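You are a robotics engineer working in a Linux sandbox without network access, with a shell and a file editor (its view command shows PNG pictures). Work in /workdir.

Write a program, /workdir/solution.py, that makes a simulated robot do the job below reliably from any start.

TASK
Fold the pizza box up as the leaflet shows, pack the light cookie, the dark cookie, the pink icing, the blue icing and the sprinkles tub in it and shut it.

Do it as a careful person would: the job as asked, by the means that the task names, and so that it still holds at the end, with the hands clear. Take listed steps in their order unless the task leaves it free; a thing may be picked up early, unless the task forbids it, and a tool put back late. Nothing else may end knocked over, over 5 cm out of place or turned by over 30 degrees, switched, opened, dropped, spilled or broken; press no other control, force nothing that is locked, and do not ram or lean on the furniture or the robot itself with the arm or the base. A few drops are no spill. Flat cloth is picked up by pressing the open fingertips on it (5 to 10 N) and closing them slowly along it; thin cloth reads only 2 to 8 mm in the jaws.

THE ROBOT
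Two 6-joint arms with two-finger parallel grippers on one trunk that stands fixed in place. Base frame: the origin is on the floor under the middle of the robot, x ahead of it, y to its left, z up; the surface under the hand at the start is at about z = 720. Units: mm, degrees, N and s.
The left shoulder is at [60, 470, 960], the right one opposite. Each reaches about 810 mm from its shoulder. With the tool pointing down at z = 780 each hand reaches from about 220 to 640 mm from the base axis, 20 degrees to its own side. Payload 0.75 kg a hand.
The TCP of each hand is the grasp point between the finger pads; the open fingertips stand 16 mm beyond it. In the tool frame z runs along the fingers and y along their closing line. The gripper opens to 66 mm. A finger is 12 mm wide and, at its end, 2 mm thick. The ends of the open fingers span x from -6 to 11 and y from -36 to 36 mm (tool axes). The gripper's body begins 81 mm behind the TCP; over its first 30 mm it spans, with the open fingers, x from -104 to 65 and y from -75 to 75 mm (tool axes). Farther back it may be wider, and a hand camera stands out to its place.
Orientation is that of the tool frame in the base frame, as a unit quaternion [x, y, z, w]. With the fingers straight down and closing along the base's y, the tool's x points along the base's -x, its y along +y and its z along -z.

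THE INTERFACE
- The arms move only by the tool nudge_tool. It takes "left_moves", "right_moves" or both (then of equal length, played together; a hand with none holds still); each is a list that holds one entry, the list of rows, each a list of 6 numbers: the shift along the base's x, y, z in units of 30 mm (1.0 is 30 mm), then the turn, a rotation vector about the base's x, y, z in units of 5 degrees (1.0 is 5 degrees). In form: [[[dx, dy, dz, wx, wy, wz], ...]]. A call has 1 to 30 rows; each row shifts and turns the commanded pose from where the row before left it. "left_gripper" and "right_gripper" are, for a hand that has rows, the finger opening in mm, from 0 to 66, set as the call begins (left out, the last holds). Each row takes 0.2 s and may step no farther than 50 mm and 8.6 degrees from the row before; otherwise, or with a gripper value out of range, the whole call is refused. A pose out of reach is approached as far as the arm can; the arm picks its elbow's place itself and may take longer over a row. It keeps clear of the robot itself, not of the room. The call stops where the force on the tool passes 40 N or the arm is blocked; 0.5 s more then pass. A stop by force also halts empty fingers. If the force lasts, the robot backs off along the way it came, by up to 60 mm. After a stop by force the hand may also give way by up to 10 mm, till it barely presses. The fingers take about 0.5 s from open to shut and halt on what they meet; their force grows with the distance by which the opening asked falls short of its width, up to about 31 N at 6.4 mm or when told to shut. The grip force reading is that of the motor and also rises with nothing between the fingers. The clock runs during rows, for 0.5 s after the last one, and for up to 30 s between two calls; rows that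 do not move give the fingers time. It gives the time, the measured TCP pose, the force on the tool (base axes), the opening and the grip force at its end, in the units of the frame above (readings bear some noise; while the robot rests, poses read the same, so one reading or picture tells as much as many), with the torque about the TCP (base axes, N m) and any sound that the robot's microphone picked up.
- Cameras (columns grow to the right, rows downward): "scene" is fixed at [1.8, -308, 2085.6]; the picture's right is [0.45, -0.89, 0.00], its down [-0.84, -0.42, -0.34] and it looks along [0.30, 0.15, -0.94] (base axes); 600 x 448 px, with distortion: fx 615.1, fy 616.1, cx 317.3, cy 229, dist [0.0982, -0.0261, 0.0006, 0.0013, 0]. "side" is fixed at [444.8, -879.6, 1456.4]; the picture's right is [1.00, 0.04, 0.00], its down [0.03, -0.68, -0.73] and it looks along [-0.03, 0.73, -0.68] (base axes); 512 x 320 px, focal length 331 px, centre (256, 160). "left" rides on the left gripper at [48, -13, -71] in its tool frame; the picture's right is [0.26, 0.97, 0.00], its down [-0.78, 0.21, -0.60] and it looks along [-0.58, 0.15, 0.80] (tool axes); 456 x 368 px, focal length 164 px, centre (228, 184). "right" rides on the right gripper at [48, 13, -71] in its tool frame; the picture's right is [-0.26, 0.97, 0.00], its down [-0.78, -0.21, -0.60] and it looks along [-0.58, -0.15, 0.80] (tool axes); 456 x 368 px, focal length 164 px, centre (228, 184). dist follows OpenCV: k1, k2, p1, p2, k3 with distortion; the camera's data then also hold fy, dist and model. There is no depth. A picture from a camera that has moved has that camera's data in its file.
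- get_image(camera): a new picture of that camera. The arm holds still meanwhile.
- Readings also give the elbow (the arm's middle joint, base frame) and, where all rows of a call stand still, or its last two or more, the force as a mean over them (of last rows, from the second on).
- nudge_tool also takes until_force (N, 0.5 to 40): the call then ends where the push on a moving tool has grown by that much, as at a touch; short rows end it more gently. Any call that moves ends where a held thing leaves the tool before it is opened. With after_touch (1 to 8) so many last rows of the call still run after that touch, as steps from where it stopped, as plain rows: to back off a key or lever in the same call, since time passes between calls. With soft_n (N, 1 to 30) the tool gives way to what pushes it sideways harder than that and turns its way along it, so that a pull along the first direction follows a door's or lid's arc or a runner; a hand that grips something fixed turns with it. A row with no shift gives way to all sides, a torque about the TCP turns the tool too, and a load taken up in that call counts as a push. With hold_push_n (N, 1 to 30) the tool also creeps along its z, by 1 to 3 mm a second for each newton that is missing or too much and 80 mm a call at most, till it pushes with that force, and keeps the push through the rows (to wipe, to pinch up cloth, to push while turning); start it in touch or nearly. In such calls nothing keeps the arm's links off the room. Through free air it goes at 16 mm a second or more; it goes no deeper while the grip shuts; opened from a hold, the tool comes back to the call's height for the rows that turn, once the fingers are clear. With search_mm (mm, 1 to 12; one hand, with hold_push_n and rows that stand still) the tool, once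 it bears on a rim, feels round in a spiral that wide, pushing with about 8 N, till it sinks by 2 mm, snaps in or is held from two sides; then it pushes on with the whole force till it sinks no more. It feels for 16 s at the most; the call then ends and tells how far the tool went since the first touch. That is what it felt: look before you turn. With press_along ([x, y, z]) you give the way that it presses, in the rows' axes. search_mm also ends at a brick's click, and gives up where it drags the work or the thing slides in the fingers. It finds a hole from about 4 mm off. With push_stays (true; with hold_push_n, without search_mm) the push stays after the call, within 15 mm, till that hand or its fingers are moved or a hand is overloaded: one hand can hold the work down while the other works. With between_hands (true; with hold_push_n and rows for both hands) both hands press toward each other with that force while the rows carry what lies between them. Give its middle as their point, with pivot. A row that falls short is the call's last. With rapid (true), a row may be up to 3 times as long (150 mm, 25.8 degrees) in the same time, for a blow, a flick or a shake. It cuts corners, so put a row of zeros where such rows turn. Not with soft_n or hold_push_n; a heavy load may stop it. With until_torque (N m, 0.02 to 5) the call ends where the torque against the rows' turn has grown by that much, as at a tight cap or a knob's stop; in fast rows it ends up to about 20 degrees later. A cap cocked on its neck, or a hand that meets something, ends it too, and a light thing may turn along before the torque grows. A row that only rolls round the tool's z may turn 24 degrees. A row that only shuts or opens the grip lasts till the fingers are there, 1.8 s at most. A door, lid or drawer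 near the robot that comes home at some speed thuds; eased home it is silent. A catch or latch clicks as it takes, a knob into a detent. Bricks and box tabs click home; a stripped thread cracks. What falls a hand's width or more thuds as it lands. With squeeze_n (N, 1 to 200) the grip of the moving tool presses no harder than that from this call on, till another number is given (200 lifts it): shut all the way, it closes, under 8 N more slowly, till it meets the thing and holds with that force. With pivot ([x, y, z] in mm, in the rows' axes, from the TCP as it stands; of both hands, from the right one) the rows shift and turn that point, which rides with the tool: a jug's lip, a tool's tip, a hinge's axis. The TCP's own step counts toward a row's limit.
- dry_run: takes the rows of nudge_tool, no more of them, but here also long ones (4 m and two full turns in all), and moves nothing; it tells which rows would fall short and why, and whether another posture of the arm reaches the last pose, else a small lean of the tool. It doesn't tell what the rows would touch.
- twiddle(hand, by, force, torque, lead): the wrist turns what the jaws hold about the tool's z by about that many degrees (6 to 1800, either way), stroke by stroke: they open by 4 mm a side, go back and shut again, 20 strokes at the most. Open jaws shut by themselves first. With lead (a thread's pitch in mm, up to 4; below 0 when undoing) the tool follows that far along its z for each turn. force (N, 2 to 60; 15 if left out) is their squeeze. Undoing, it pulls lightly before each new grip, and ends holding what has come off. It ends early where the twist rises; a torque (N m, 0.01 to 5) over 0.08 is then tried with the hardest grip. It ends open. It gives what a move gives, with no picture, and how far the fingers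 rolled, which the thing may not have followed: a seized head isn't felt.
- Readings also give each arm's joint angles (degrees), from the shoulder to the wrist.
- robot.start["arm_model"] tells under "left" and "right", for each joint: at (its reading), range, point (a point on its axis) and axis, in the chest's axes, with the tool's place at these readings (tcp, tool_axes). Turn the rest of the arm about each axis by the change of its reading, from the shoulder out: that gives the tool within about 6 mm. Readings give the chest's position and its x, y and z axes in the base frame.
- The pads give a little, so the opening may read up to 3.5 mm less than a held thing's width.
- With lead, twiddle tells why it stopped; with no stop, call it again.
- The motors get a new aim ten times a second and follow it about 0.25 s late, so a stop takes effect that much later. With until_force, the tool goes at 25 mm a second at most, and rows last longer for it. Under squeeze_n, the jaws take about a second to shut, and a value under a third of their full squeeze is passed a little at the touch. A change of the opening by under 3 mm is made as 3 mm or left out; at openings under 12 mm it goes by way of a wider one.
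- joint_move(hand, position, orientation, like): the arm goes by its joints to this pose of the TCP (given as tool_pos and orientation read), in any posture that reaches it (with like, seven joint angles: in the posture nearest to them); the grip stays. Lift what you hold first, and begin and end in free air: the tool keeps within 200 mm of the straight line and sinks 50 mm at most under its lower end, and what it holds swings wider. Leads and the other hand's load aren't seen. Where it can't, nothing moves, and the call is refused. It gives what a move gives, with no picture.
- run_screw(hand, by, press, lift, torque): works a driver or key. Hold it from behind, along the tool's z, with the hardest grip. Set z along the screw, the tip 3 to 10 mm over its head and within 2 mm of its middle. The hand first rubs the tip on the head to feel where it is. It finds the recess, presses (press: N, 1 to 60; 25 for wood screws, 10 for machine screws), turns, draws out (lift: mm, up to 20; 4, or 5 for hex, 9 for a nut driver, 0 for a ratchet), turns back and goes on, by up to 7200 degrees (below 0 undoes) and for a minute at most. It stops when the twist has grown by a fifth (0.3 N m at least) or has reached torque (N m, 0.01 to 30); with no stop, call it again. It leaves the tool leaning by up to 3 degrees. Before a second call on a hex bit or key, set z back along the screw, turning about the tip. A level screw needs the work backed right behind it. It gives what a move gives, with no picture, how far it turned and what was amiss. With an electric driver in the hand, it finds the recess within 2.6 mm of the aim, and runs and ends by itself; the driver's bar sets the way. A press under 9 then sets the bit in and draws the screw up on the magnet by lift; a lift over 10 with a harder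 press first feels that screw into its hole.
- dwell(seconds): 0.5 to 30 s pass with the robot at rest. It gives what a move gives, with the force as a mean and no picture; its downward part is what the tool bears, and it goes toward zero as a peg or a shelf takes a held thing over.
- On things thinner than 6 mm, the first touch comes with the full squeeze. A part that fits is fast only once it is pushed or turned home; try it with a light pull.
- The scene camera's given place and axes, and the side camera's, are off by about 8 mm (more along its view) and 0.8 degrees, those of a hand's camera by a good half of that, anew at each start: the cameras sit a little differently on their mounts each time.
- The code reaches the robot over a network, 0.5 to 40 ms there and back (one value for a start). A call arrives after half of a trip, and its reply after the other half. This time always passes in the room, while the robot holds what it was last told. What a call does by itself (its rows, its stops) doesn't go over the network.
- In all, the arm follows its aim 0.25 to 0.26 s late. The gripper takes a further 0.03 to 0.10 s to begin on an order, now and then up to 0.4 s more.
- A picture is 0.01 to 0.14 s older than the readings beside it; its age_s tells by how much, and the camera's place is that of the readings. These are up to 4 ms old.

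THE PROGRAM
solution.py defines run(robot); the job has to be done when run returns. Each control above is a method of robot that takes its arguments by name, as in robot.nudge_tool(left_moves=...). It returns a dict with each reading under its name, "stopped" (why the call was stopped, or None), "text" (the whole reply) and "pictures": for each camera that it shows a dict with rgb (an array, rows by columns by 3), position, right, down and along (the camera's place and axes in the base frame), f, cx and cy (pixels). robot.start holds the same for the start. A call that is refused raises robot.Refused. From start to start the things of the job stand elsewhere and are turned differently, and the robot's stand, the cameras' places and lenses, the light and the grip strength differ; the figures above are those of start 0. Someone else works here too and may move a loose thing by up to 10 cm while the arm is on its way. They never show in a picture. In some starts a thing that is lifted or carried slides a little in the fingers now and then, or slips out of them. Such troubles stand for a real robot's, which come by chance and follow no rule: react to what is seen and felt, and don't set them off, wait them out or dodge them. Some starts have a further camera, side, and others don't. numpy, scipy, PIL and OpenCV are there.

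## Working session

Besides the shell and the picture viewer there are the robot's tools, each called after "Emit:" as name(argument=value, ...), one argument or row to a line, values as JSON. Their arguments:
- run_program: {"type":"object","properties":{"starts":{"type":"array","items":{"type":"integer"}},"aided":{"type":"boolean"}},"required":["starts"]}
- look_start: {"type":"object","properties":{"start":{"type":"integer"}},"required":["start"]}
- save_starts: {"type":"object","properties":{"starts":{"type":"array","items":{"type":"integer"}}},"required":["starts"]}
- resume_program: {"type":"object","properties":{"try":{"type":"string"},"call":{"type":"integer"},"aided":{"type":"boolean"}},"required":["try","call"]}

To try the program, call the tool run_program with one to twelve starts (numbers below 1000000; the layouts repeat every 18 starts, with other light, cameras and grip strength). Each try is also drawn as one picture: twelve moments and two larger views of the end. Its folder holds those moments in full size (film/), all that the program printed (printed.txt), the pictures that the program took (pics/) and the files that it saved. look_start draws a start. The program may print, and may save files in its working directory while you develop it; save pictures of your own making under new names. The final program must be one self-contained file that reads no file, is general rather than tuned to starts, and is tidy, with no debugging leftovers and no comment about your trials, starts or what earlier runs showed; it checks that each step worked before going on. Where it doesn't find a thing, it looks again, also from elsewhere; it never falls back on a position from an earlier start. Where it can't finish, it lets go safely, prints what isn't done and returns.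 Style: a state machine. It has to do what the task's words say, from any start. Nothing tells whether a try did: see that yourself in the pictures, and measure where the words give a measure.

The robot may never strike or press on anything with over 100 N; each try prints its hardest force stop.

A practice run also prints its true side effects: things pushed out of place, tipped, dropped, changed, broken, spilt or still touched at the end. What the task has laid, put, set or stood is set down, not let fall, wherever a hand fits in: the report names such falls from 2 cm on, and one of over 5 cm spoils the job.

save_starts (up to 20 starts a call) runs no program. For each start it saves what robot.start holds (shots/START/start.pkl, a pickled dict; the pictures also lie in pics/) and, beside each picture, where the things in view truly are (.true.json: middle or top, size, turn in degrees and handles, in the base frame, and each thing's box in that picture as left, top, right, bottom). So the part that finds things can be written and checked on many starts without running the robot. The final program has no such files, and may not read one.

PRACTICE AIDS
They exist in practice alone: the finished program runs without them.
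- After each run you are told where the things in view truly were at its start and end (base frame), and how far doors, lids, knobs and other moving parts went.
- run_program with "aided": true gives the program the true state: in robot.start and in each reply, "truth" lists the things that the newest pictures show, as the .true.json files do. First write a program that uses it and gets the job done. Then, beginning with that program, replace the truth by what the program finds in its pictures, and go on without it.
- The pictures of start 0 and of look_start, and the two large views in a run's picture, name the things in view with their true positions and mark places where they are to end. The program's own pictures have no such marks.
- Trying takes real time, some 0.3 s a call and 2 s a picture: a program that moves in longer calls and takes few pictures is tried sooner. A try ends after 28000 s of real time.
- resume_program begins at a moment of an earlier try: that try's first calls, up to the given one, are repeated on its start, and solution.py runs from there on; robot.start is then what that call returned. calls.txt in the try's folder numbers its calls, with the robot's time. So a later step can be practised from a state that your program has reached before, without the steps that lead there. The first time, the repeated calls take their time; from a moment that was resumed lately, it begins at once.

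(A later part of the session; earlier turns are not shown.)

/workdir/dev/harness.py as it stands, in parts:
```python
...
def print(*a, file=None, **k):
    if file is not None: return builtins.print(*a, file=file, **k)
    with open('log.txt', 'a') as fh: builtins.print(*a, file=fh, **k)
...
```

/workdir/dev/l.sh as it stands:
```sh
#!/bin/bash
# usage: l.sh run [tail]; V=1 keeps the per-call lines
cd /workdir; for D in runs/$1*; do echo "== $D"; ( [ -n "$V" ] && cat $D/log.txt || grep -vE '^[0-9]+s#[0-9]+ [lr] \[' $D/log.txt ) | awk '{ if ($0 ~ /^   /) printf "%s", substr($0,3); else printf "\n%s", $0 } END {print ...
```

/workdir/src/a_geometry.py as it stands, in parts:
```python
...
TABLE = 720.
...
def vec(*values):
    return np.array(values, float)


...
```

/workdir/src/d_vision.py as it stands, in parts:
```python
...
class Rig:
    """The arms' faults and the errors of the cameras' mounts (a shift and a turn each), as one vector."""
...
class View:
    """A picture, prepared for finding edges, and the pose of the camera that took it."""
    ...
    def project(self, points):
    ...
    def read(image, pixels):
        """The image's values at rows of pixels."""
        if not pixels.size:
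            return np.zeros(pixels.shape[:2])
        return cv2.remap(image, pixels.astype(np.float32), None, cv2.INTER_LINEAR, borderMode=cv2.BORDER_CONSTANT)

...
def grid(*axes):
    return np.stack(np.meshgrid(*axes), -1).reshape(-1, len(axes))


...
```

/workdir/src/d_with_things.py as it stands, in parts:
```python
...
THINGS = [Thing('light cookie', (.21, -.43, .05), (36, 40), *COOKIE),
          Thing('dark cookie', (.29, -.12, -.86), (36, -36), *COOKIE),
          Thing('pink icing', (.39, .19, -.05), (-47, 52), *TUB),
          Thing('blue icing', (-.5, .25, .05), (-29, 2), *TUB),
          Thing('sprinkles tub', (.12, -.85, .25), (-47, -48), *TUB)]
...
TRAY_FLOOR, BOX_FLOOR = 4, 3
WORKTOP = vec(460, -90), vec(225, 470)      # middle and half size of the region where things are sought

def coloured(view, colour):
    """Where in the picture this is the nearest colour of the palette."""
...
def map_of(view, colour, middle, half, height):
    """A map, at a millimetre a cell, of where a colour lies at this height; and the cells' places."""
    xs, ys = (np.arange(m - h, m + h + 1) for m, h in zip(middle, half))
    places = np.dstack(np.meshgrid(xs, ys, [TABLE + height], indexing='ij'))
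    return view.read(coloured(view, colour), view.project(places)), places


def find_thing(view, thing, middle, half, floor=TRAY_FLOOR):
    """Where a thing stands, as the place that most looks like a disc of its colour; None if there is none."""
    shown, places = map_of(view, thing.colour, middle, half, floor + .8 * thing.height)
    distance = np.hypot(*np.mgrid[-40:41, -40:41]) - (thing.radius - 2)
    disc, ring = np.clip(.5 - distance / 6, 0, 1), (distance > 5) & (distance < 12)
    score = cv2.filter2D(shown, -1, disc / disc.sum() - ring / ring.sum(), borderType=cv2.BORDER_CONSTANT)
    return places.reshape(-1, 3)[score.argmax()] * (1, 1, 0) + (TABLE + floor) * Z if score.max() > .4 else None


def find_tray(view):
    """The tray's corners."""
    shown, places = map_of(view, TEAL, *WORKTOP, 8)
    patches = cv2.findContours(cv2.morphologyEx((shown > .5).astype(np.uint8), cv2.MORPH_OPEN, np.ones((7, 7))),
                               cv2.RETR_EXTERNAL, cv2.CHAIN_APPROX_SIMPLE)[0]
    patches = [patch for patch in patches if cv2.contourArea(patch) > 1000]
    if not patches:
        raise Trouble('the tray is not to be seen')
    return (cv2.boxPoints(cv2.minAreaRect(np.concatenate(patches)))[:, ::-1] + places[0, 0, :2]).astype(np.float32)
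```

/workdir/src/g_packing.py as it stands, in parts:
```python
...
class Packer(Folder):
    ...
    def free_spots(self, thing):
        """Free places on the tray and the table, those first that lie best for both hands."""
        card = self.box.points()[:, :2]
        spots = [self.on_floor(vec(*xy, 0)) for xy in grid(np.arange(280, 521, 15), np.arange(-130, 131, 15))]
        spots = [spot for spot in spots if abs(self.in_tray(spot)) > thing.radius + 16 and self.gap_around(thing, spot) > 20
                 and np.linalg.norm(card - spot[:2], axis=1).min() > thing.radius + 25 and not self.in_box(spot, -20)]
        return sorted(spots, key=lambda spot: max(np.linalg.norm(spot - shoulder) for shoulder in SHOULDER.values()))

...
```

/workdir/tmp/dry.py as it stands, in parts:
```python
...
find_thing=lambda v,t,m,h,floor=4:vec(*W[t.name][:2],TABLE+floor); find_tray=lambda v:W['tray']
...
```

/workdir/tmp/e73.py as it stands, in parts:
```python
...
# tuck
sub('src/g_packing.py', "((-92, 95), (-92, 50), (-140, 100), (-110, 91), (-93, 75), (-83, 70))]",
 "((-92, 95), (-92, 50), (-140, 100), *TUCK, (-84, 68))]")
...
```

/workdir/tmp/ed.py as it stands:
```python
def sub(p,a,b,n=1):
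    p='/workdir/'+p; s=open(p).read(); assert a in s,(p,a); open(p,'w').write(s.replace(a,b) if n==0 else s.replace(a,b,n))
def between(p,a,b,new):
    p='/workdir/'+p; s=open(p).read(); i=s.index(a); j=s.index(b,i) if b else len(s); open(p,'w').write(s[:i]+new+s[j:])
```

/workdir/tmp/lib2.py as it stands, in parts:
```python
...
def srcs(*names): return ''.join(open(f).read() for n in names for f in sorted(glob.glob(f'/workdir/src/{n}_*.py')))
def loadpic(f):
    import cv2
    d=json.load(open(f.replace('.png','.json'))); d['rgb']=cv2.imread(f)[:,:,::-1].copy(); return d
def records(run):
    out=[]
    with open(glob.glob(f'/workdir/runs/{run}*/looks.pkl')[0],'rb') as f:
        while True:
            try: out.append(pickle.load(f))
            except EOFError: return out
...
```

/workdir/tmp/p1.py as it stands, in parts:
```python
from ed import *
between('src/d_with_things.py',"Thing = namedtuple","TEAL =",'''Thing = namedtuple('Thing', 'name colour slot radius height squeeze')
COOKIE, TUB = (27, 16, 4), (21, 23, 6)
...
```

```bash
cd /workdir/tmp && cat lib2.py | head -40; ls ../runs/067_start3/pics | tail -8; cat ../src/d_vision.py
```

```text
import sys, json, glob, pickle, time
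def srcs(*names): return ''.join(open(f).read() for n in names for f in sorted(glob.glob(f'/workdir/src/{n}_*.py')))
def loadpic(f):
    import cv2
    d=json.load(open(f.replace('.png','.json'))); d['rgb']=cv2.imread(f)[:,:,::-1].copy(); return d
def records(run):
    out=[]
    with open(glob.glob(f'/workdir/runs/{run}*/looks.pkl')[0],'rb') as f:
        while True:
            try: out.append(pickle.load(f))
            except EOFError: return out
def mkviews(r, G):
    import cv2, numpy as np
    rig=G['Rig'].__new__(G['Rig']); rig.values=r['rig'].copy(); rig.nominal=r['nominal']
    return [G['View'](rig,c,{**p,'rgb':cv2.imdecode(p['rgb'],1)},j) for c,p,j in r['views']]
def short(n): return n[:2] if isinstance(n, str) else n[0][0] + 'NF'[n[1] < 0] + ('' if len(n) < 3 else 'bf'[n[2] < 0])
990_right.json
990_right.png
992_scene.json
992_scene.png
993_scene.json
993_scene.png
996_left.json
996_left.png
# ---------------------------------------------------------------------------------------- seeing the card

STEADY = vec(.5, .5, .5, .12, .12, .12)     # how far a hand camera strays from its calibration


class Rig:
    """The arms' faults and the errors of the cameras' mounts (a shift and a turn each), as one vector."""
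    FAULT = {'left': slice(0, 12), 'right': slice(12, 24)}
    MOUNT = {'left': slice(24, 30), 'right': slice(30, 36), 'scene': slice(36, 42), 'side': slice(42, 48)}
    DOUBT = vec(*(2, 2, 2, 4, 2.5, 3.5, 5, 5, 3, .4, .4, 0) * 2, *(6, 6, 8, .5, .5, .5) * 2, *(8, 8, 15, .8, .8, .8) * 2)

    def __init__(self, start):
        self.values, self.nominal = np.zeros(len(self.DOUBT)), {}
        for camera, picture in start['pictures'].items():
            eye = vec(*picture['position'])
            R = Rotation.from_matrix(np.c_[picture['right'], picture['down'], picture['along']]).as_matrix()
            if camera in SHOULDER:
                tool = Rotation.from_quat(start[camera + '_orientation']).as_matrix()
                eye, R = (eye - start[camera + '_tool_pos']) @ tool - TIP, tool.T @ R
            self.nominal[camera] = eye, R

    def camera_pose(self, camera, joints):
        """The camera's place and axes, and how it moves with each of the values."""
        eye, R = self.nominal[camera]
        twists = np.zeros((len(self.values), 6))
        if camera in SHOULDER:
            (tip, tool), points, axes = links(camera, joints, self.values[self.FAULT[camera]])
            eye, R = tip + tool @ eye, tool @ R
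            twists[self.FAULT[camera]] = [*map(spin, axes, points), *freedoms(np.eye(3), points[0])]
        error = self.values[self.MOUNT[camera]]
        eye, R = eye + R @ error[:3], R @ turn(error[3:])
        twists[self.MOUNT[camera]] = freedoms(R, eye)
        return eye, R, twists


class View:
    """A picture, prepared for finding edges, and the pose of the camera that took it."""

    def __init__(self, rig, camera, picture, joints=None):
        self.rig, self.camera, self.joints, self.slack = rig, camera, joints, np.zeros(6)
        self.rgb = np.ascontiguousarray(picture['rgb'])
        self.focal = vec(picture['f'], picture.get('fy', picture['f']))
        self.centre = vec(picture['cx'], picture['cy']) - .5
        self.distortion = vec(*picture.get('dist', (0,) * 5))
        brightest = self.rgb.max(2)
        dark = (brightest < .36 * np.percentile(brightest, 92)).astype(np.uint8)
        robot = cv2.dilate(cv2.erode(dark, np.ones((7, 7))), np.ones((15, 15)))
        self.clear = (1 - robot).astype(np.float32)
        self.clear[:3] = self.clear[-3:] = self.clear[:, :3] = self.clear[:, -3:] = 0
        self.level = np.log(cv2.GaussianBlur(self.rgb[..., 1:].mean(2, dtype=np.float32), (0, 0), .7) + 20)
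        self.faint = .025 + 2.5 * np.median(abs(self.level[2:] - self.level[:-2])[robot[1:-1] == 0])
        self.place()

    def place(self):
        """Sets the camera's pose from the rig and this view's own slack."""
        eye, R, self.twists = self.rig.camera_pose(self.camera, self.joints)
        self.eye, self.R = eye + R @ self.slack[:3], R @ turn(self.slack[3:])

    def project(self, points):
        local = (points - self.eye) @ self.R
        x, y = np.moveaxis(np.clip(local[..., :2] / np.maximum(local[..., 2:], 1), -1.6, 1.6), -1, 0)
        k1, k2, p1, p2, k3 = self.distortion
        r2 = x * x + y * y
        gain = 1 + r2 * (k1 + r2 * (k2 + r2 * k3))
        bent = (x * gain + 2 * p1 * x * y + p2 * (r2 + 2 * x * x), y * gain + p1 * (r2 + 2 * y * y) + 2 * p2 * x * y)
        return np.stack(bent, -1) * self.focal + self.centre

    @staticmethod
    def read(image, pixels):
        """The image's values at rows of pixels."""
        if not pixels.size:
            return np.zeros(pixels.shape[:2])
        return cv2.remap(image, pixels.astype(np.float32), None, cv2.INTER_LINEAR, borderMode=cv2.BORDER_CONSTANT)

    def strength(self, response):
        """From 0 for no edge to 1 for a plain one."""
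        response = np.maximum(response, 0) ** 2
        return response / (response + self.faint ** 2)

    def edge_maps(self, spread):
        """For each of eight directions, where an edge across it is within so many pixels."""
        down, right = np.gradient(2 * self.level)
        disc = cv2.getStructuringElement(cv2.MORPH_ELLIPSE, (2 * spread + 1,) * 2)
        maps = []
        for c, s in zip(*cos_sin(np.arange(8) * 22.5)):
            across = abs(c * right + s * down) - abs(c * down - s * right)
            near = cv2.dilate((self.strength(across) * self.clear).astype(np.float32), disc)
            maps.append((cv2.GaussianBlur(near, (0, 0), spread / 2) - cv2.GaussianBlur(near, (0, 0), 4 * spread)) * self.clear)
        return np.array(maps)


class Edges:
    """The card's edges that a view would show: cut edges, as steps or dark strips, and outer folds."""

    def __init__(self, box, view, chosen=slice(None), masked=True):
        part, fold = BLANK.part[chosen], BLANK.fold[chosen]
        R = box.R[part]
        point = box.points()[chosen]
        along, face = np.einsum('nij,nj->ni', R, BLANK.along[chosen]), R[:, :, 2]
        other = box.R[np.take(BLANK.parent, part), :, 2]
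        sight = unit(view.eye - point)
        out = np.cross(along, face)
        facing = (sight * face).sum(1)
        strip = ~fold & ((sight * out).sum(1) > 0)
        convex = (np.minimum(facing, (sight * other).sum(1)) < -.05) & (box.values[part + 2] > 40)
        seen_face = face * np.sign(facing)[:, None]
        point += HALF_THICKNESS * np.where(fold[:, None], -unit(face + other + 1e-6), seen_face * ~strip[:, None])
        pixel, *nudged = view.project(point + np.r_[[0 * along], [along, out, seen_face]])
        tangent, outward, upward = nudged - pixel
        normal = unit(tangent[:, ::-1] * (1, -1) + 1e-9)
        normal *= np.where((normal * outward).sum(1) < 0, -1, 1)[:, None]
        width = 2 * HALF_THICKNESS * abs((normal * upward).sum(1)) * strip
        weight = np.minimum(np.linalg.norm(tangent, axis=1) / .4, 1) * np.where(fold, .5 * convex, 1)
        keep = (weight > 0) & ((point - view.eye) @ view.R[:, 2] > 30)
        keep &= ~box.hides(point, view.eye) & ~box.slots_behind(point, view.eye)
        if masked:
            keep &= view.read(view.clear, pixel[:, None])[:, 0] > .99
        self.view, self.part, self.point, self.weight = view, part[keep], point[keep], weight[keep]
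        self.pixel, self.normal, self.width = pixel[keep], normal[keep], width[keep]
        self.bright = (~fold & (strip | (seen_face[:, 2] > .8)))[keep]

    def response(self, offsets):
        """How plainly each edge shows at these distances across it."""
        half = self.width[:, None] / 2

        def level(shift):
            return self.view.read(self.view.level, self.pixel[:, None] + self.normal[:, None] * (offsets + shift)[..., None])

        inside, outside = level(-half - 1), level(half + 1)
        step = inside - level(-half + 1)
        step = np.where(self.bright[:, None], step, abs(step))
        line = np.minimum(inside, outside) - level(0 * half)
        return np.where(half > .25, np.maximum(.6 * step, 1.5 * line), step)

    def support(self):
        """How much the picture speaks for these edges, less what chance would give."""
        return self.weight @ (self.view.strength(self.response(vec(-.6, 0, .6)).max(1)) - .4)

    def match(self, reach):
        """For each edge: its miss in pixels, a weight, and how its pixel moves with a twist of the card."""
        offsets = np.arange(-reach - .5, reach + .6, .5)
        response = self.response(offsets)
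        liking = np.sqrt(np.maximum(response, 0)) * self.view.strength(response) * np.exp(-.5 * (offsets / reach) ** 2)
        liking[:, 1:-1] *= (response[:, 1:-1] >= response[:, :-2]) & (response[:, 1:-1] >= response[:, 2:])
        best = liking[:, 1:-1].argmax(1) + 1
        before, peak, after = (response[np.arange(len(best)), best + k] for k in (-1, 0, 1))
        miss = offsets[best] + .25 * np.clip((after - before) / np.maximum(2 * peak - before - after, 1e-6), -1, 1)
        weight = self.weight * self.view.strength(peak) * (liking[np.arange(len(best)), best] > 0)
        pull = np.einsum('kni,ni->nk', self.view.project(self.point + np.eye(3)[:, None]) - self.pixel, self.normal)
        return miss, weight, np.c_[pull, np.cross(self.point, pull)]

    def search(self, maps, pixels):
        """The coarse support for each of many placings, given as the pixels where the edges would be."""
        direction = np.round(np.degrees(np.arctan2(self.normal[:, 1], self.normal[:, 0])) / 22.5).astype(int) % 8
        cell = np.clip(np.round(pixels), 0, vec(*maps.shape[:0:-1]) - 1).astype(int)
        return maps[direction, cell[..., 1], cell[..., 0]] @ self.weight


def grid(*axes):
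    return np.stack(np.meshgrid(*axes), -1).reshape(-1, len(axes))


def locate(box, view, reach, swing):
    """The card as it is folded, at the place within reach (mm) and swing (degrees) where the view shows it."""
    for spread, step in ((3, 9), (1, 3)):
        maps = view.edge_maps(spread)
        shifts = grid(*[np.arange(-reach, reach + 1, step)] * 2, [0])
        found = []
        for yaw in box.yaw + np.arange(-swing, swing + .1, step / 4):
            edges = Edges(box.placed(*box.values[:2], yaw), view, slice(0, None, 3), masked=False)
            score = edges.search(maps, view.project(edges.point + shifts[:, None]))
            found.append((score.max(), *(box.middle + shifts[score.argmax()])[:2], yaw))
        box, reach, swing = box.placed(*max(found)[1:]), 15, 4.5
    return box


def fit(box, views, reaches, doubt=0., rig_doubt=0., slack_doubt=None, guess=None):
    """Fits the card's values, the rig and each view's slack to the edges, each as far as its doubt allows."""
    rig, size = views[0].rig, len(box.values)
    guess = box.values if guess is None else guess
    slack = [STEADY * (view.camera in SHOULDER) if slack_doubt is None else slack_doubt for view in views]
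    scale = np.r_[doubt + np.zeros(size), rig_doubt + np.zeros(len(rig.values)), np.ravel(slack)]
    first = size + len(rig.values)
    for reach in reaches:
        rows, misses, weights = [], [], []
        for k, view in enumerate(views):
            edges = Edges(box, view)
            miss, weight, pull = edges.match(reach)
            row = np.zeros((len(miss), len(scale)))
            row[:, :size] = pull @ box.twists().T * BLANK.carries[np.r_[0, 0, :size - 2]].T[edges.part]
            row[:, size:first] = -pull @ view.twists.T
            row[:, first + 6 * k:first + 6 * k + 6] = -pull @ np.transpose(freedoms(view.R, view.eye))
            rows.append(row * scale), misses.append(miss), weights.append(weight)
        J, miss, weight = map(np.concatenate, (rows, misses, weights))
        state = np.r_[box.values - guess, rig.values, np.ravel([view.slack for view in views])]
        state = state / np.where(scale > 0, scale, np.inf)
        step, stiffness = np.zeros(len(scale)), np.ones(len(scale))
        for spread in np.geomspace(reach / 2, max(reach / 6, .5), 5):
            trust = weight / (1 + ((miss - J @ step) / spread) ** 2) / (2 * spread) ** 2
            step = np.linalg.solve(J.T @ (J * trust[:, None]) + np.diag(stiffness), J.T @ (trust * miss) - stiffness * state)
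            strain = ((state + step)[first:].reshape(-1, 6) ** 2).mean(1)
            stiffness[first:] = np.repeat(1 / (1 + strain / 4), 6)
        step *= scale
        box = Box(box.values + step[:size])
        rig.values += step[size:first]
        for view, change in zip(views, step[first:].reshape(-1, 6)):
            view.slack += change
            view.place()
    return box


def agreement(box, views):
    """The share of the card's visible edges that the views bear out."""
    edges = [Edges(box, view) for view in views]
    return .4 + sum(e.support() for e in edges) / max(sum(e.weight.sum() for e in edges), 20)


def find_blank(view):
    """The flat blank in a view of the scene."""
    box = locate(Box.flat(400, -250, 180), view, 200, 60)
    box = fit(box, [view], (3, 2), np.r_[9, 9, 3, np.zeros(len(box.values) - 3)])
    if agreement(box, [view]) < .5:
        raise Trouble('the blank is not to be seen')
    return box


def register(box, view):
    """Gives a hand camera's view the slack that brings the card's edges onto those in its picture."""
    edges, maps = Edges(box, view, slice(0, None, 2), masked=False), view.edge_maps(3)
    swings = grid(np.arange(-13, 13.1, 1.3), np.arange(-13, 13.1, 1.3), np.arange(-8, 8.1, 2))
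    turned = view.R @ Rotation.from_rotvec(np.radians(-swings)).as_matrix() @ view.R.T
    found = []
    for closer in np.arange(-30, 31, 10):
        shift = closer * unit(edges.point.mean(0) - view.eye)
        score = edges.search(maps, view.project(view.eye + (edges.point - view.eye - shift) @ turned.transpose(0, 2, 1)))
        found.append((score.max(), *(shift @ view.R), *swings[score.argmax()]))
    view.slack += max(found)[1:]
    view.place()
    fit(box, [view], (8, 6, 4, 3, 2, 2), slack_doubt=vec(30, 30, 30, 6, 6, 6))


def calibrate(box, views):
    """Fits the rig to many views of the flat blank; gives the blank and the views that agree."""
    for view in views:
        if view.camera in SHOULDER:
            register(box, view)
    sure = [view for view in views if agreement(box, [view]) > .6]
    doubt = np.r_[50, 50, 5, np.zeros(len(box.values) - 3)]
    box = fit(box, sure or views, (3, 3, 3, 2), doubt, Rig.DOUBT)
    for view in views:
        view.slack[:] = 0
        view.place()
    box = fit(box, views, (5, 3, 2, 1.5), doubt, Rig.DOUBT)
    return box, [view for view in views if agreement(box, [view]) > .6]


def support(box, views, chosen=slice(None)):
    return sum(Edges(box, view, chosen).support() for view in views)


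def scan(box, views, names, expected, trust):
    """The card with a chain of creases at the angles that the views show; it takes evidence to leave the expected."""
    def score(box, chosen=slice(None)):
        surprise = sum(abs(box[name] - expected[name]) for name in names)
        return support(box, views, chosen) - min(surprise / 4, trust) - 99 * (not box.can_rest)

    carried = BLANK.carries[BLANK.names.index(names[0])][BLANK.part]
    ranges = [np.arange(0, 86, 21) if name == 'ridge' else np.arange(-18 if name in EARS + ['flap'] else -3, 115, 2 + len(names))
              for name in names]
    boxes = [box.with_angles(dict(zip(names, angles))) for angles in grid(*ranges)]
    boxes = sorted((box for box in boxes if box.can_rest), key=lambda box: -score(box, carried))
    return max([box, *boxes[:4 * len(names) ** 2]], key=score)


def track(expected, views, names=(), trust=99):
    """The card as the views show it, of which the first is the scene's. The named creases may be anywhere."""
    doubt = np.r_[30, 30, 10, np.full(len(BLANK.names) - 1, .7 * bool(names))]
    doubt[[Box.index(name) for name in names]] = 8
    for reach, swing in ((126, 36), (216, 90)):
        boxes = [fit(box, views, (5, 3, 2), doubt * (doubt > 8)) for box in (expected, locate(expected, views[0], reach, swing))]
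        box = max(boxes, key=lambda box: support(box, views))
        for chain in CHAINS:
            if set(chain) <= set(names):
                box = scan(box, views, chain, expected, trust)
        for _ in range(2):
            for name in names:
                box = scan(box, views, [name], expected, trust)
            box = fit(box, views, (3, 2, 1.5), doubt)
        if agreement(box, views) > .6:
            break
    return box
```

```bash
cd /workdir/tmp && cat > t30.py <<'EOF'
from lib2 import *
exec(srcs('a','b','c','d'))
def scores(view, thing, middle, half, floor=4):
    shown, places = map_of(view, thing.colour, middle, half, floor + .8 * thing.height)
    distance = np.hypot(*np.mgrid[-40:41, -40:41]) - (thing.radius - 2)
    disc, ring = np.clip(.5 - distance / 6, 0, 1), (distance > 5) & (distance < 12)
    return cv2.filter2D(shown, -1, disc / disc.sum() - ring / ring.sum(), borderType=cv2.BORDER_CONSTANT), places
res={t.name:[] for t in THINGS}
for d in sorted(glob.glob('/workdir/runs/06[67]*')):
    r=records(d.split('/')[-1]+'/../'+d.split('/')[-1])[-1]
    rig=Rig.__new__(Rig); rig.values=r['rig'].copy(); rig.nominal=r['nominal']
    fs=sorted(glob.glob(d+'/pics/*_scene.png'),key=lambda f:int(f.split('/')[-1].split('_')[0]))
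    f=fs[2]; v=View(rig,'scene',loadpic(f)); out=[]
    for t in THINGS:
        s,p=scores(v,t,vec(435,-90),vec(250,470)); k=np.unravel_index(s.argmax(),s.shape); top=s.max()
        s[np.linalg.norm(p-p[k],axis=2)<45]=0; k2=np.unravel_index(s.argmax(),s.shape)
        out.append(f'{top:.2f}/{s.max():.2f}'+(str(p[k2][:2].astype(int)) if s.max()>.3 else ''))
    print(d[-11:],*out)
d='/workdir/runs/067_start3'; r=records('067_start3')[-1]; rig=Rig.__new__(Rig); rig.values=r['rig'].copy(); rig.nominal=r['nominal']
v=View(rig,'scene',loadpic(d+'/pics/993_scene.png')); s,p=scores(v,THINGS[0],vec(435,-90),vec(250,470)); k=np.unravel_index(s.argmax(),s.shape); print(s.max(),p[k])
xs,ys=np.arange(100,700),np.arange(-600,400); P=np.dstack(np.meshgrid(xs,ys,[720.],indexing='ij'))
im=cv2.remap(v.rgb,v.project(P).astype(np.float32),None,cv2.INTER_LINEAR); im[[85,100,135]]=(255,0,0); cv2.imwrite('a.png',im[::-1,::-1,::-1])
EOF
python3 t30.py
```

```text
/066_start0 0.94/0.21 0.88/0.43[201 356] 0.86/0.00 0.83/0.00 0.72/0.00
066_start11 0.92/0.18 0.86/0.00 0.87/0.00 0.85/0.00 0.70/0.00
066_start13 0.92/0.20 0.89/0.50[197 353] 0.87/0.00 0.87/0.00 0.72/0.02
066_start16 0.93/0.27 0.83/0.00 0.86/0.00 0.82/0.00 0.67/0.01
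/066_start2 0.94/0.22 0.86/0.52[198 353] 0.88/0.00 0.85/0.00 0.65/0.00
/066_start5 0.92/0.19 0.82/0.00 0.88/0.00 0.84/0.00 0.69/0.00
/066_start7 0.93/0.15 0.88/0.66[206 291] 0.90/0.00 0.87/0.00 0.74/0.00
/066_start9 0.92/0.16 0.88/0.00 0.88/0.00 0.86/0.00 0.72/0.01
/067_start1 0.85/0.23 0.79/0.63[471 354] 0.76/0.00 0.78/0.00 0.61/0.01
067_start10 0.93/0.12 0.88/0.00 0.90/0.00 0.84/0.00 0.70/0.00
/067_start3 0.94/0.15 0.92/0.02 0.91/0.00 0.84/0.00 0.74/0.00
/067_start4 0.93/0.14 0.89/0.00 0.89/0.00 0.88/0.00 0.76/0.00
/067_start6 0.92/0.18 0.85/0.52[200 353] 0.87/0.00 0.85/0.00 0.68/0.00
/067_start7 0.94/0.15 0.88/0.66[206 291] 0.90/0.00 0.87/0.00 0.73/0.00
/067_start8 0.94/0.24 0.85/0.00 0.85/0.00 0.82/0.00 0.66/0.00
/067_start9 0.92/0.16 0.88/0.00 0.88/0.00 0.86/0.00 0.72/0.01
0.93794984 [218.   35.  736.8]
```

View /workdir/tmp/a.png

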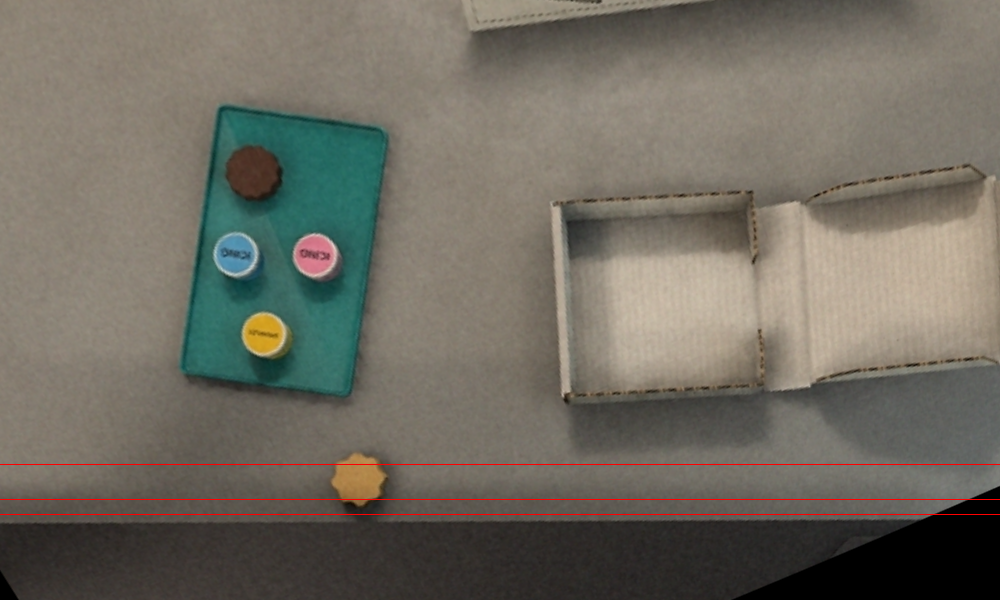

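```bash
cd /workdir/tmp && cat ed.py; sed -i 's/scores(v,t,vec(435,-90),vec(250,470))/scores(v,t,vec(440,-120),vec(250,410))/' t30.py && python3 t30.py; cd ..; dev/l.sh 067_start3 200 | head -70
```

```text
def sub(p,a,b,n=1):
    p='/workdir/'+p; s=open(p).read(); assert a in s,(p,a); open(p,'w').write(s.replace(a,b) if n==0 else s.replace(a,b,n))
def between(p,a,b,new):
    p='/workdir/'+p; s=open(p).read(); i=s.index(a); j=s.index(b,i) if b else len(s); open(p,'w').write(s[:i]+new+s[j:])
/066_start0 0.94/0.21 0.88/0.44[201 263] 0.86/0.00 0.83/0.00 0.72/0.00
066_start11 0.92/0.18 0.86/0.00 0.87/0.00 0.85/0.00 0.70/0.00
066_start13 0.92/0.20 0.89/0.43[ 204 -379] 0.87/0.00 0.87/0.00 0.72/0.02
066_start16 0.93/0.27 0.83/0.00 0.86/0.00 0.82/0.00 0.67/0.01
/066_start2 0.94/0.22 0.86/0.44[ 203 -253] 0.88/0.00 0.85/0.00 0.65/0.00
/066_start5 0.92/0.19 0.82/0.00 0.88/0.00 0.84/0.00 0.69/0.00
/066_start7 0.93/0.15 0.88/0.63[207 265] 0.90/0.00 0.87/0.00 0.74/0.00
/066_start9 0.92/0.16 0.88/0.00 0.88/0.00 0.86/0.00 0.72/0.01
/067_start1 0.85/0.23 0.79/0.62[418 266] 0.76/0.00 0.78/0.00 0.61/0.01
067_start10 0.93/0.12 0.88/0.00 0.90/0.00 0.84/0.00 0.70/0.00
/067_start3 0.94/0.15 0.92/0.02 0.91/0.00 0.84/0.00 0.74/0.00
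/067_start4 0.93/0.14 0.89/0.00 0.89/0.00 0.88/0.00 0.76/0.00
/067_start6 0.92/0.18 0.85/0.44[202 263] 0.87/0.00 0.85/0.00 0.68/0.00
/067_start7 0.94/0.15 0.88/0.63[207 265] 0.90/0.00 0.87/0.00 0.73/0.00
/067_start8 0.94/0.24 0.85/0.00 0.85/0.00 0.82/0.00 0.66/0.00
/067_start9 0.92/0.16 0.88/0.00 0.88/0.00 0.86/0.00 0.72/0.01
0.93794984 [218.   35.  736.8]
== runs/067_start3

#81 survey [410.7 -245.1 165.4] [-2.7 0.9 0.1] longer 2.5 m[5 3 0]
#83 move_box [405 -325 162]
#83 move_blank [405 -325 162] m[6 29 1]
#93 lift_side 1 m[13 -11 2] sN=76(+0) eNf=1(+1)
#143 stand_side 1 m[0 2 0] sN=86(+0) eNf=-8(+1) eNb=-9(+1)
#163 lift_side -1
#203 STOP 1 (right hand): the force on the tool passed its limit at 40 N (the reading
sides: the right hand was stopped m[-52 -3 -4] sF=40(+2) eFf=-1(-2)
#214 lift_side -1
#224 STOP 1 slip
sides: the right hand has lost its hold m[0 2 -1] sF=41(+2) eFf=8(-4)
#235 lift_side -1 m[-25 9 -4] sF=74(+1) eFf=5(-1)
#258 move_box [405 -325 162] m[0 0 0]
#268 stand_side -1 m[1 -3 1] sF=87(+0) eFf=-9(+1) eFb=-10(+1)
#288 move_box [412 -385 187] m[0 -1 -1]
#298 fold_ear 1 -1 m[-1 1 1] sN=87(+1) eNf=91(+2)
#322 fold_ear -1 -1 m[8 -5 4] sF=87(-0) eFf=89(+2)
#346 fold_ear 1 1 m[-9 3 3] sN=87(+1) eNb=89(+2)
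#370 fold_ear -1 1 m[6 9 -4] sF=87(+0) eFb=89(+2)
#394 tip_over -1 m[-2 -1 0] fr=26(+1)
#413 raise_front m[-2 -1 0] fr=50(+3)
#432 roll_front m[3 -9 0] fr=52(+1) ri=57(-2) in=18(+2)
#459 lock_front
#470 STOP 1 slip
#479 heard: click, click m[0 -1 0] fr=90(+3) ri=80(-2) in=99(+4) eNf=90(-0) eFf=90(+9)
#489 level_ridge m[-3 -2 0]
#497 tip_over 1 m[1 -3 -2] ba=18(-1)
#516 move_box [365 -222 167] m[1 -1 0]
#526 fold_wing -1 m[12 5 -3] ba=17(+4) li=-2(-5) fl=-14(-2) wF=90(-3)
#553 move_box [405 -205 190] m[0 2 0] li=-2(-5)
#563 fold_wing 1 m[-5 3 1] ba=18(+1) li=-2(-1) fl=1(-4) wN=90(-0)
#590 fold_flap
flap: the card has been mm[-5 4 -3] ba=17(+1) li=-2(-1) fl=1(-6) wN=90(-1)
#612 fold_flap m[-2 3 0] ba=18(+1) li=-2(-2) fl=68(+0) things lie[-1 0] dae[-1 1] pie[2 3] ble[1 3] spe[1 4]
#638 move_box [390 -260 183] m[2 -1 0] things lie[-1 0] dae[-1 1] pie[1 3] ble[0 2] spe[1 4]
#649 transfer left light cookie [280 5 720] took tilt 26 gap 51.8 off [5 4.2] z 13.7 m[-1 0 0] things lie[-1 -1] dae[-1 1] pie[2 3] ble[1 3] spe[1 3]
#683 transfer right light cookie [359.3 -302.6 723] took tilt 0 gap 65.9 off [-8.9 -70.4] z 55.4
packing: the light cookie has been mm[-1 0 0] ba=18(+2) li=-2(-2) fl=68(-0)
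packing: the light cookie is not to be seen m[-1 -1 0] ba=18(+1) li=-2(-2) fl=68(-0)
packing: the light cookie is not to be seen m[-1 -1 0] ba=18(+1) li=-2(-1) fl=68(-0)
packing: the light cookie is not to be seen m[-1 -1 0] ba=18(+1) li=-2(-2) fl=68(-0)
packing: the light cookie is not to be seen m[-1 -1 0] ba=18(+1) li=-2(-1) fl=68(-1)
packing: the light cookie is not to be seen m[-1 -1 0] ba=18(+0) li=-2(+0) fl=68(-1)
packing: the light cookie is not to be seen m[-1 -1 0] ba=18(+1) li=-2(-2) fl=68(-1)
packing: the light cookie is not to be seen m[-1 -1 0] ba=18(+1) li=-2(-1) fl=68(-1)
packing: the light cookie is not to be seen m[-1 -1 0] ba=18(+0) li=-2(-0) fl=68(-1)
packing: the light cookie is not to be seen m[-1 -1 0] ba=18(+1) li=-2(-2) fl=68(-1)
packing: the light cookie is not to be seen m[-1 -1 0] ba=18(+1) li=-2(-1) fl=68(-1)
packing: the light cookie is not to be seen m[-1 -1 0] ba=18(+0) li=-2(-1) fl=68(-1)
packing: the light cookie is not to be seen
Not done: packing, lid
#1069 end packing cpu 237
```

```bash
cd /workdir/tmp && cat > e74.py <<'EOF'
from ed import *
between('src/d_with_things.py','def find_thing(','def find_tray(','''def find_thing(view, thing, middle, half, floor=TRAY_FLOOR):
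    """Where a thing stands, as the place that most looks like a disc of its colour; None if there is none."""
    shown, places = map_of(view, thing.colour, middle, np.add(half, 40), floor + .8 * thing.height)
    distance = np.hypot(*np.mgrid[-40:41, -40:41]) - (thing.radius - 2)
    disc, ring = np.clip(.5 - distance / 6, 0, 1), (distance > 5) & (distance < 12)
    score = cv2.filter2D(shown, -1, disc / disc.sum() - ring / ring.sum())[40:-40, 40:-40]
    best = places[40:-40, 40:-40].reshape(-1, 3)[score.argmax()]
    return vec(*best[:2], TABLE + floor) if score.max() > .4 else None


''')
sub('src/d_with_things.py','WORKTOP = vec(460, -90), vec(225, 470) ','WORKTOP = vec(440, -100), vec(235, 440) ')
sub('src/g_packing.py','grid(np.arange(280, 521, 15), np.arange(-130, 131, 15))','grid(np.arange(325, 521, 15), np.arange(-130, 131, 15))')
EOF
python3 e74.py; sed -i 's/middle, half, floor + .8/middle, half+40, floor + .8/; s/ring.sum(), borderType=cv2.BORDER_CONSTANT), places/ring.sum())[40:-40,40:-40], places[40:-40,40:-40]/; s/vec(440,-120),vec(250,410)/*WORKTOP/' t30.py; python3 t30.py; python3 dry.py pack
```

```text
/066_start0 0.94/0.21 0.88/0.40[ 205 -520] 0.86/0.00 0.83/0.00 0.72/0.00
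066_start11 0.92/0.18 0.86/0.00 0.87/0.00 0.85/0.00 0.70/0.00
066_start13 0.92/0.20 0.89/0.45[ 205 -378] 0.87/0.00 0.87/0.00 0.72/0.02
066_start16 0.93/0.27 0.83/0.00 0.86/0.00 0.82/0.00 0.67/0.01
/066_start2 0.94/0.22 0.86/0.42[ 205 -254] 0.88/0.00 0.85/0.00 0.65/0.00
/066_start5 0.92/0.19 0.82/0.00 0.88/0.00 0.84/0.00 0.69/0.00
/066_start7 0.93/0.15 0.88/0.67[206 291] 0.90/0.00 0.87/0.00 0.74/0.00
/066_start9 0.92/0.16 0.88/0.00 0.88/0.00 0.86/0.00 0.72/0.01
/067_start1 0.85/0.23 0.79/0.54[307  87] 0.76/0.00 0.78/0.00 0.61/0.01
067_start10 0.93/0.12 0.88/0.00 0.90/0.00 0.84/0.00 0.70/0.00
/067_start3 0.94/0.15 0.92/0.02 0.91/0.00 0.84/0.00 0.74/0.00
/067_start4 0.93/0.14 0.89/0.00 0.89/0.00 0.88/0.00 0.76/0.00
/067_start6 0.92/0.18 0.85/0.46[ 205 -491] 0.87/0.00 0.85/0.00 0.68/0.00
/067_start7 0.94/0.15 0.88/0.67[205 290] 0.90/0.00 0.87/0.00 0.73/0.00
/067_start8 0.94/0.24 0.85/0.00 0.85/0.00 0.82/0.00 0.66/0.00
/067_start9 0.92/0.16 0.88/0.00 0.88/0.00 0.86/0.00 0.72/0.01
0.93794984 [218.   35.  736.8]
0 70 move_b[365, -41] m12; packL t26 m12; packL t0 m12; packL t35 m8; packL t26 m14; packL t14 m14; move_b[370, -150] m12; shut_l[] m8; press_[] m26; -> done 126 {}
1 82 move_b[365, -30] m10; packL t26 m14; packL t0 m14; packL t35 m9; packL t14 m9; packL t14 m15; move_b[370, -150] m10; shut_l[] m8; press_[] m26; -> done 126 {}
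2 -35 move_b[390, -260] m21; packR t26 m9; packR t14 m16; packR t35 m6; packR t26 m13; packR t35 m0; move_b[370, -150] m19; shut_l[] m8; press_[] m26; -> done 126 {}
3 8 move_b[390, -260] m21; packL[325. -10.] t26 m12; packR t0 m14; packL[325. -10.] t14 m15; packR t0 m14; packR t35 m4; packL[325.   5.] t0 m14; packR t14 m19; packR t35 m5; move_b[370, -150] m19; shut_l[] m8; press_[] m26; -> done 168 {}
4 1 move_b[390, -260] m21; packR t26 m5; packR t14 m11; packR t35 m4; packR t26 m13; packR t35 m3; move_b[370, -150] m19; shut_l[] m8; press_[] m26; -> done 126 {}
5 -41 move_b[390, -260] m21; packL[325. -10.] t0 m11; packR t0 m14; packR t35 m11; packL[325.   5.] t14 m17; packR t0 m12; packR t35 m7; packL[325.   5.] t35 m9; packR t0 m12; move_b[370, -152] m20; shut_l[] m8; press_[] m26; -> done 168 {}
6 -58 move_b[390, -260] m21; packL[325. -85.] t35 m5; packR t0 m18; packL[325. -85.] t26 m13; packR t0 m23; packR t35 m10; packR t35 m3; packR t26 m14; move_b[370, -169] m21; shut_l[] m9; press_[] m28; -> done 156 {}
7 -30 move_b[390, -260] m21; packR t26 m9; packR t14 m16; packR t35 m6; packR t26 m13; packR t35 m2; move_b[370, -150] m19; shut_l[] m8; press_[] m26; -> done 126 {}
8 71 move_b[365, -40] m12; packL t26 m13; packL t0 m12; packL t35 m7; packL t26 m14; packL t14 m14; move_b[370, -150] m12; shut_l[] m8; press_[] m26; -> done 126 {}
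9 20 move_b[390, -260] m21; packR t26 m4; packR t14 m11; packR t35 m2; packR t26 m11; packL[325. -25.] t14 m17; packR t0 m17; move_b[370, -150] m19; shut_l[] m8; press_[] m26; -> done 140 {}
10 49 move_b[365, -62] m15; packL t26 m9; packL t14 m16; packL t35 m4; packL t26 m11; packL t14 m10; move_b[370, -150] m15; shut_l[] m8; press_[] m26; -> done 126 {}
11 -30 move_b[390, -260] m21; packR t26 m11; packR t0 m13; packR t35 m10; packR t14 m13; packR t35 m9; move_b[370, -150] m19; shut_l[] m8; press_[] m26; -> done 126 {}
12 -2 move_b[390, -260] m21; packL[325. -10.] t0 m11; packR t0 m14; packR t35 m10; packL[325.   5.] t14 m21; packR t0 m12; packR t35 m4; packL[325.   5.] t26 m11; packR t0 m12; move_b[370, -150] m19; shut_l[] m8; press_[] m26; -> done 168 {}
13 125 move_b[365, -30] m10; packL t26 m14; packL t0 m14; packL t35 m7; packL t14 m9; packL t14 m15; move_b[370, -150] m10; shut_l[] m8; press_[] m26; -> done 126 {}
14 -57 move_b[390, -260] m21; packR t35 m7; packR t14 m11; packR t35 m2; packR t26 m12; packR t35 m2; move_b[370, -168] m21; shut_l[] m9; press_[] m28; -> done 126 {}
15 -106 move_b[390, -260] m21; packR t14 m11; packR t0 m16; packR t26 m11; packR t14 m16; packR t26 m9; move_b[370, -217] m26; shut_l[] m12; press_[] m34; -> done 126 {}
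16 12 move_b[390, -260] m21; packR t35 m4; packR t14 m11; packR t35 m2; packR t26 m12; packR t35 m1; move_b[370, -150] m19; shut_l[] m8; press_[] m26; -> done 126 {}
17 44 move_b[365, -66] m8; packL t26 m8; packL t14 m16; packL t35 m3; packL t26 m10; packL t14 m10; move_b[370, -150] m8; shut_l[] m8; press_[] m26; -> done 126 {}
```

```bash
cd /workdir/tmp && cat > t31.py <<'EOF'
from lib2 import *
exec(srcs('a','b','c','d'))
def scores(view, thing, middle, half, floor=4):
    shown, places = map_of(view, thing.colour, middle, half+40, floor + .8 * thing.height)
    distance = np.hypot(*np.mgrid[-40:41, -40:41]) - (thing.radius - 2)
    disc, ring = np.clip(.5 - distance / 6, 0, 1), (distance > 5) & (distance < 12)
    return cv2.filter2D(shown, -1, disc / disc.sum() - ring / ring.sum())[40:-40,40:-40], places[40:-40,40:-40]
ims=[]
for d in sorted(glob.glob('/workdir/runs/06[67]*')):
    r=records(d.split('/')[-1]+'/../'+d.split('/')[-1])[-1]
    rig=Rig.__new__(Rig); rig.values=r['rig'].copy(); rig.nominal=r['nominal']
    log=open(d+'/log.txt').read().splitlines()
    idx=[i for i,l in enumerate(log) if l.startswith('   things')]
    if not idx: continue
    call=[int(l.split('#')[1].split()[0]) for l in log[idx[-1]:] if 's#' in l][0]
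    fs=[f for f in sorted(glob.glob(d+'/pics/*_scene.png'),key=lambda f:int(f.split('/')[-1].split('_')[0])) if int(f.split('/')[-1].split('_')[0])<=call]
    v=View(rig,'scene',loadpic(fs[-1])); out=[]
    for t in THINGS:
        s,p=scores(v,t,*WORKTOP); k=np.unravel_index(s.argmax(),s.shape); top=s.max()
        s[np.linalg.norm(p-p[k],axis=2)<45]=0; k2=np.unravel_index(s.argmax(),s.shape)
        out.append(f'{top:.2f}/{s.max():.2f}'+(str(p[k2][:2].astype(int)) if s.max()>.3 else ''))
    print(d[-11:],*out)
    if d[-10:] in('067_start7','067_start6'):
        m=coloured(v,THINGS[1].colour); ims.append(np.hstack([v.rgb[:,:,::-1],np.dstack([m*255]*3).astype(np.uint8)]))
cv2.imwrite('a.png',np.vstack(ims))
EOF
python3 t31.py
```

```text
/066_start0 0.95/0.06 0.96/0.37[ 205 -540] 0.89/0.00 0.86/0.00 0.00/0.00
066_start11 0.95/0.12 0.95/0.06 0.89/0.00 0.00/0.00 0.12/0.00
066_start13 0.95/0.21 0.96/0.45[ 205 -375] 0.90/0.00 0.14/0.00 0.72/0.00
066_start16 0.95/0.00 0.95/0.06 0.90/0.00 0.85/0.00 0.00/0.00
/066_start2 0.94/0.16 0.94/0.40[ 205 -252] 0.90/0.00 0.85/0.00 0.40/0.00
/066_start5 0.93/0.15 0.92/0.03 0.91/0.00 0.84/0.00 0.29/0.00
/066_start9 0.94/0.06 0.96/0.02 0.89/0.00 0.85/0.00 0.02/0.00
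/067_start1 0.91/0.23 0.93/0.57[430 289] 0.86/0.00 0.17/0.00 0.60/0.03
067_start10 0.94/0.13 0.94/0.02 0.91/0.00 0.86/0.00 0.69/0.00
/067_start3 0.95/0.16 0.92/0.02 0.90/0.00 0.84/0.00 0.73/0.00
/067_start4 0.94/0.00 0.74/0.02 0.90/0.00 0.88/0.00 0.00/0.00
/067_start6 0.93/0.13 0.82/0.47[ 205 -368] 0.91/0.00 0.00/0.00 0.20/0.00
/067_start7 0.94/0.11 0.68/0.67[205 290] 0.92/0.00 0.87/0.00 0.00/0.00
/067_start8 0.94/0.26 0.94/0.02 0.89/0.00 0.13/0.00 0.64/0.00
/067_start9 0.94/0.07 0.95/0.03 0.88/0.00 0.86/0.00 0.02/0.01
```

View /workdir/tmp/a.png

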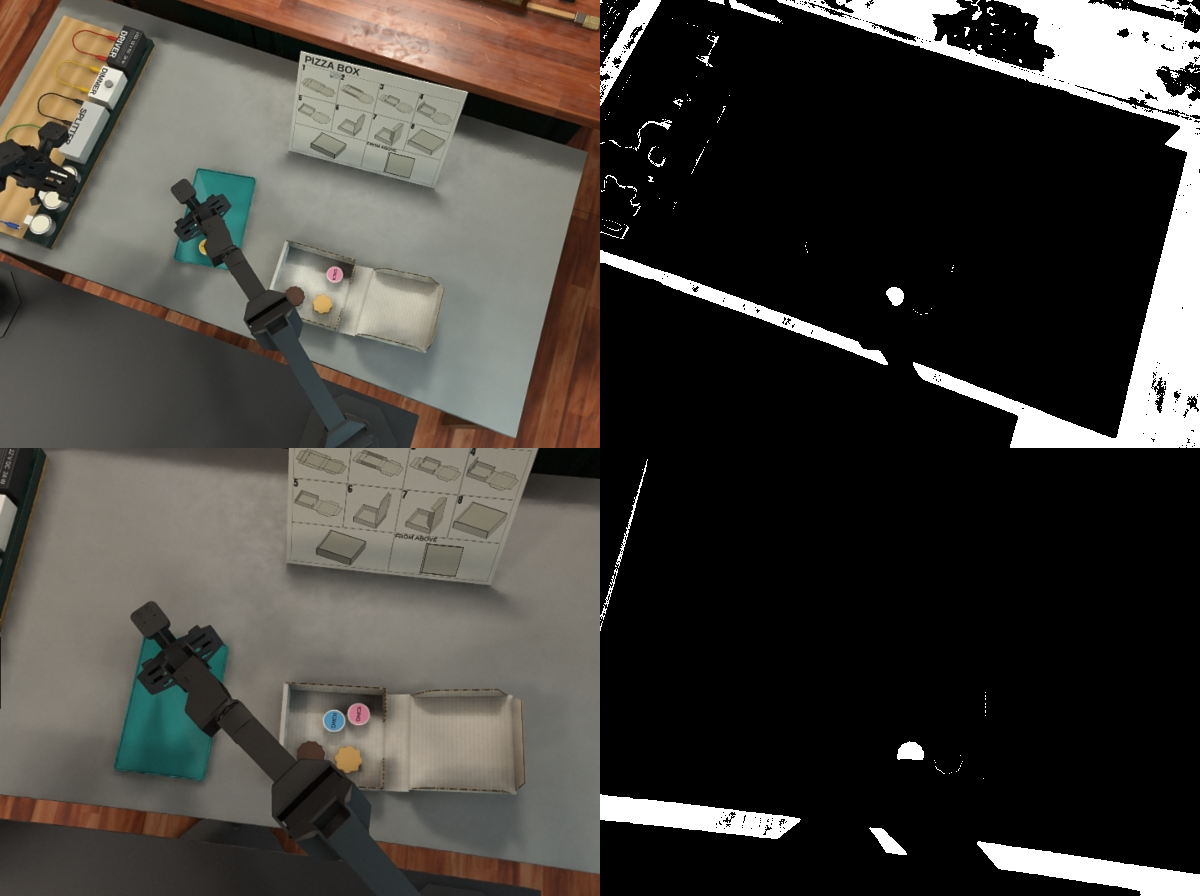

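```bash
cd /workdir; for s in 7 9 1 4 6 8 10; do dev/l.sh 067_start$s/../067_start$s/ 200 2>/dev/null | grep -vE 'move_b|tip_over|level_r|survey' | sed -E 's/ things.*//; s/ took tilt/ t/; s/ \[[0-9. -]*72[03]\]//; s/^#[0-9]+ //; s/transfer //' | tr '\n' ';' | cut -c1-1900; echo; done
```

```text
== runs/067_start7/../067_start7/calls.txt;;== runs/067_start7/../067_start7/film;;== runs/067_start7/../067_start7/film.png;;== runs/067_start7/../067_start7/log.txt;;== runs/067_start7/../067_start7/looks.pkl;;== runs/067_start7/../067_start7/pics;;== runs/067_start7/../067_start7/printed.txt;;== runs/067_start7/../067_start7/solution.py;;== runs/067_start7/../067_start7/state.pkl;;== runs/067_start7/../067_start7/steps.txt;;== runs/067_start7/../067_start7/stops.txt;;

== runs/067_start9/../067_start9/calls.txt;;== runs/067_start9/../067_start9/film;;== runs/067_start9/../067_start9/film.png;;== runs/067_start9/../067_start9/log.txt;;== runs/067_start9/../067_start9/looks.pkl;;== runs/067_start9/../067_start9/pics;;== runs/067_start9/../067_start9/printed.txt;;== runs/067_start9/../067_start9/solution.py;;== runs/067_start9/../067_start9/state.pkl;;== runs/067_start9/../067_start9/steps.txt;;

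== runs/067_start1/../067_start1/calls.txt;;== runs/067_start1/../067_start1/film;;== runs/067_start1/../067_start1/film.png;;== runs/067_start1/../067_start1/log.txt;;== runs/067_start1/../067_start1/looks.pkl;;== runs/067_start1/../067_start1/pics;;== runs/067_start1/../067_start1/printed.txt;;== runs/067_start1/../067_start1/solution.py;;== runs/067_start1/../067_start1/state.pkl;;== runs/067_start1/../067_start1/steps.txt;;== runs/067_start1/../067_start1/stops.txt;;

== runs/067_start4/../067_start4/calls.txt;;== runs/067_start4/../067_start4/film;;== runs/067_start4/../067_start4/film.png;;== runs/067_start4/../067_start4/log.txt;;== runs/067_start4/../067_start4/looks.pkl;;== runs/067_start4/../067_start4/pics;;== runs/067_start4/../067_start4/printed.txt;;== runs/067_start4/../067_start4/solution.py;;== runs/067_start4/../067_start4/state.pkl;;== runs/067_start4/../067_start4/steps.txt;;

== runs/067_start6/../067_start6/calls.txt;;== runs/067_start6/../067_start6/film;;== runs/067_start6/../067_start6/film.png;;== runs/067_start6/../067_start6/log.txt;;== runs/067_start6/../067_start6/looks.pkl;;== runs/067_start6/../067_start6/pics;;== runs/067_start6/../067_start6/printed.txt;;== runs/067_start6/../067_start6/solution.py;;== runs/067_start6/../067_start6/state.pkl;;== runs/067_start6/../067_start6/steps.txt;;

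== runs/067_start8/../067_start8/calls.txt;;== runs/067_start8/../067_start8/film;;== runs/067_start8/../067_start8/film.png;;== runs/067_start8/../067_start8/log.txt;;== runs/067_start8/../067_start8/looks.pkl;;== runs/067_start8/../067_start8/pics;;== runs/067_start8/../067_start8/printed.txt;;== runs/067_start8/../067_start8/solution.py;;== runs/067_start8/../067_start8/state.pkl;;== runs/067_start8/../067_start8/steps.txt;;== runs/067_start8/../067_start8/stops.txt;;

== runs/067_start10/../067_start10/calls.txt;;== runs/067_start10/../067_start10/film;;== runs/067_start10/../067_start10/film.png;;== runs/067_start10/../067_start10/log.txt;;== runs/067_start10/../067_start10/looks.pkl;;== runs/067_start10/../067_start10/pics;;== runs/067_start10/../067_start10/printed.txt;;== runs/067_start10/../067_start10/solution.py;;== runs/067_start10/../067_start10/state.pkl;;== runs/067_start10/../067_start10/steps.txt;;
```

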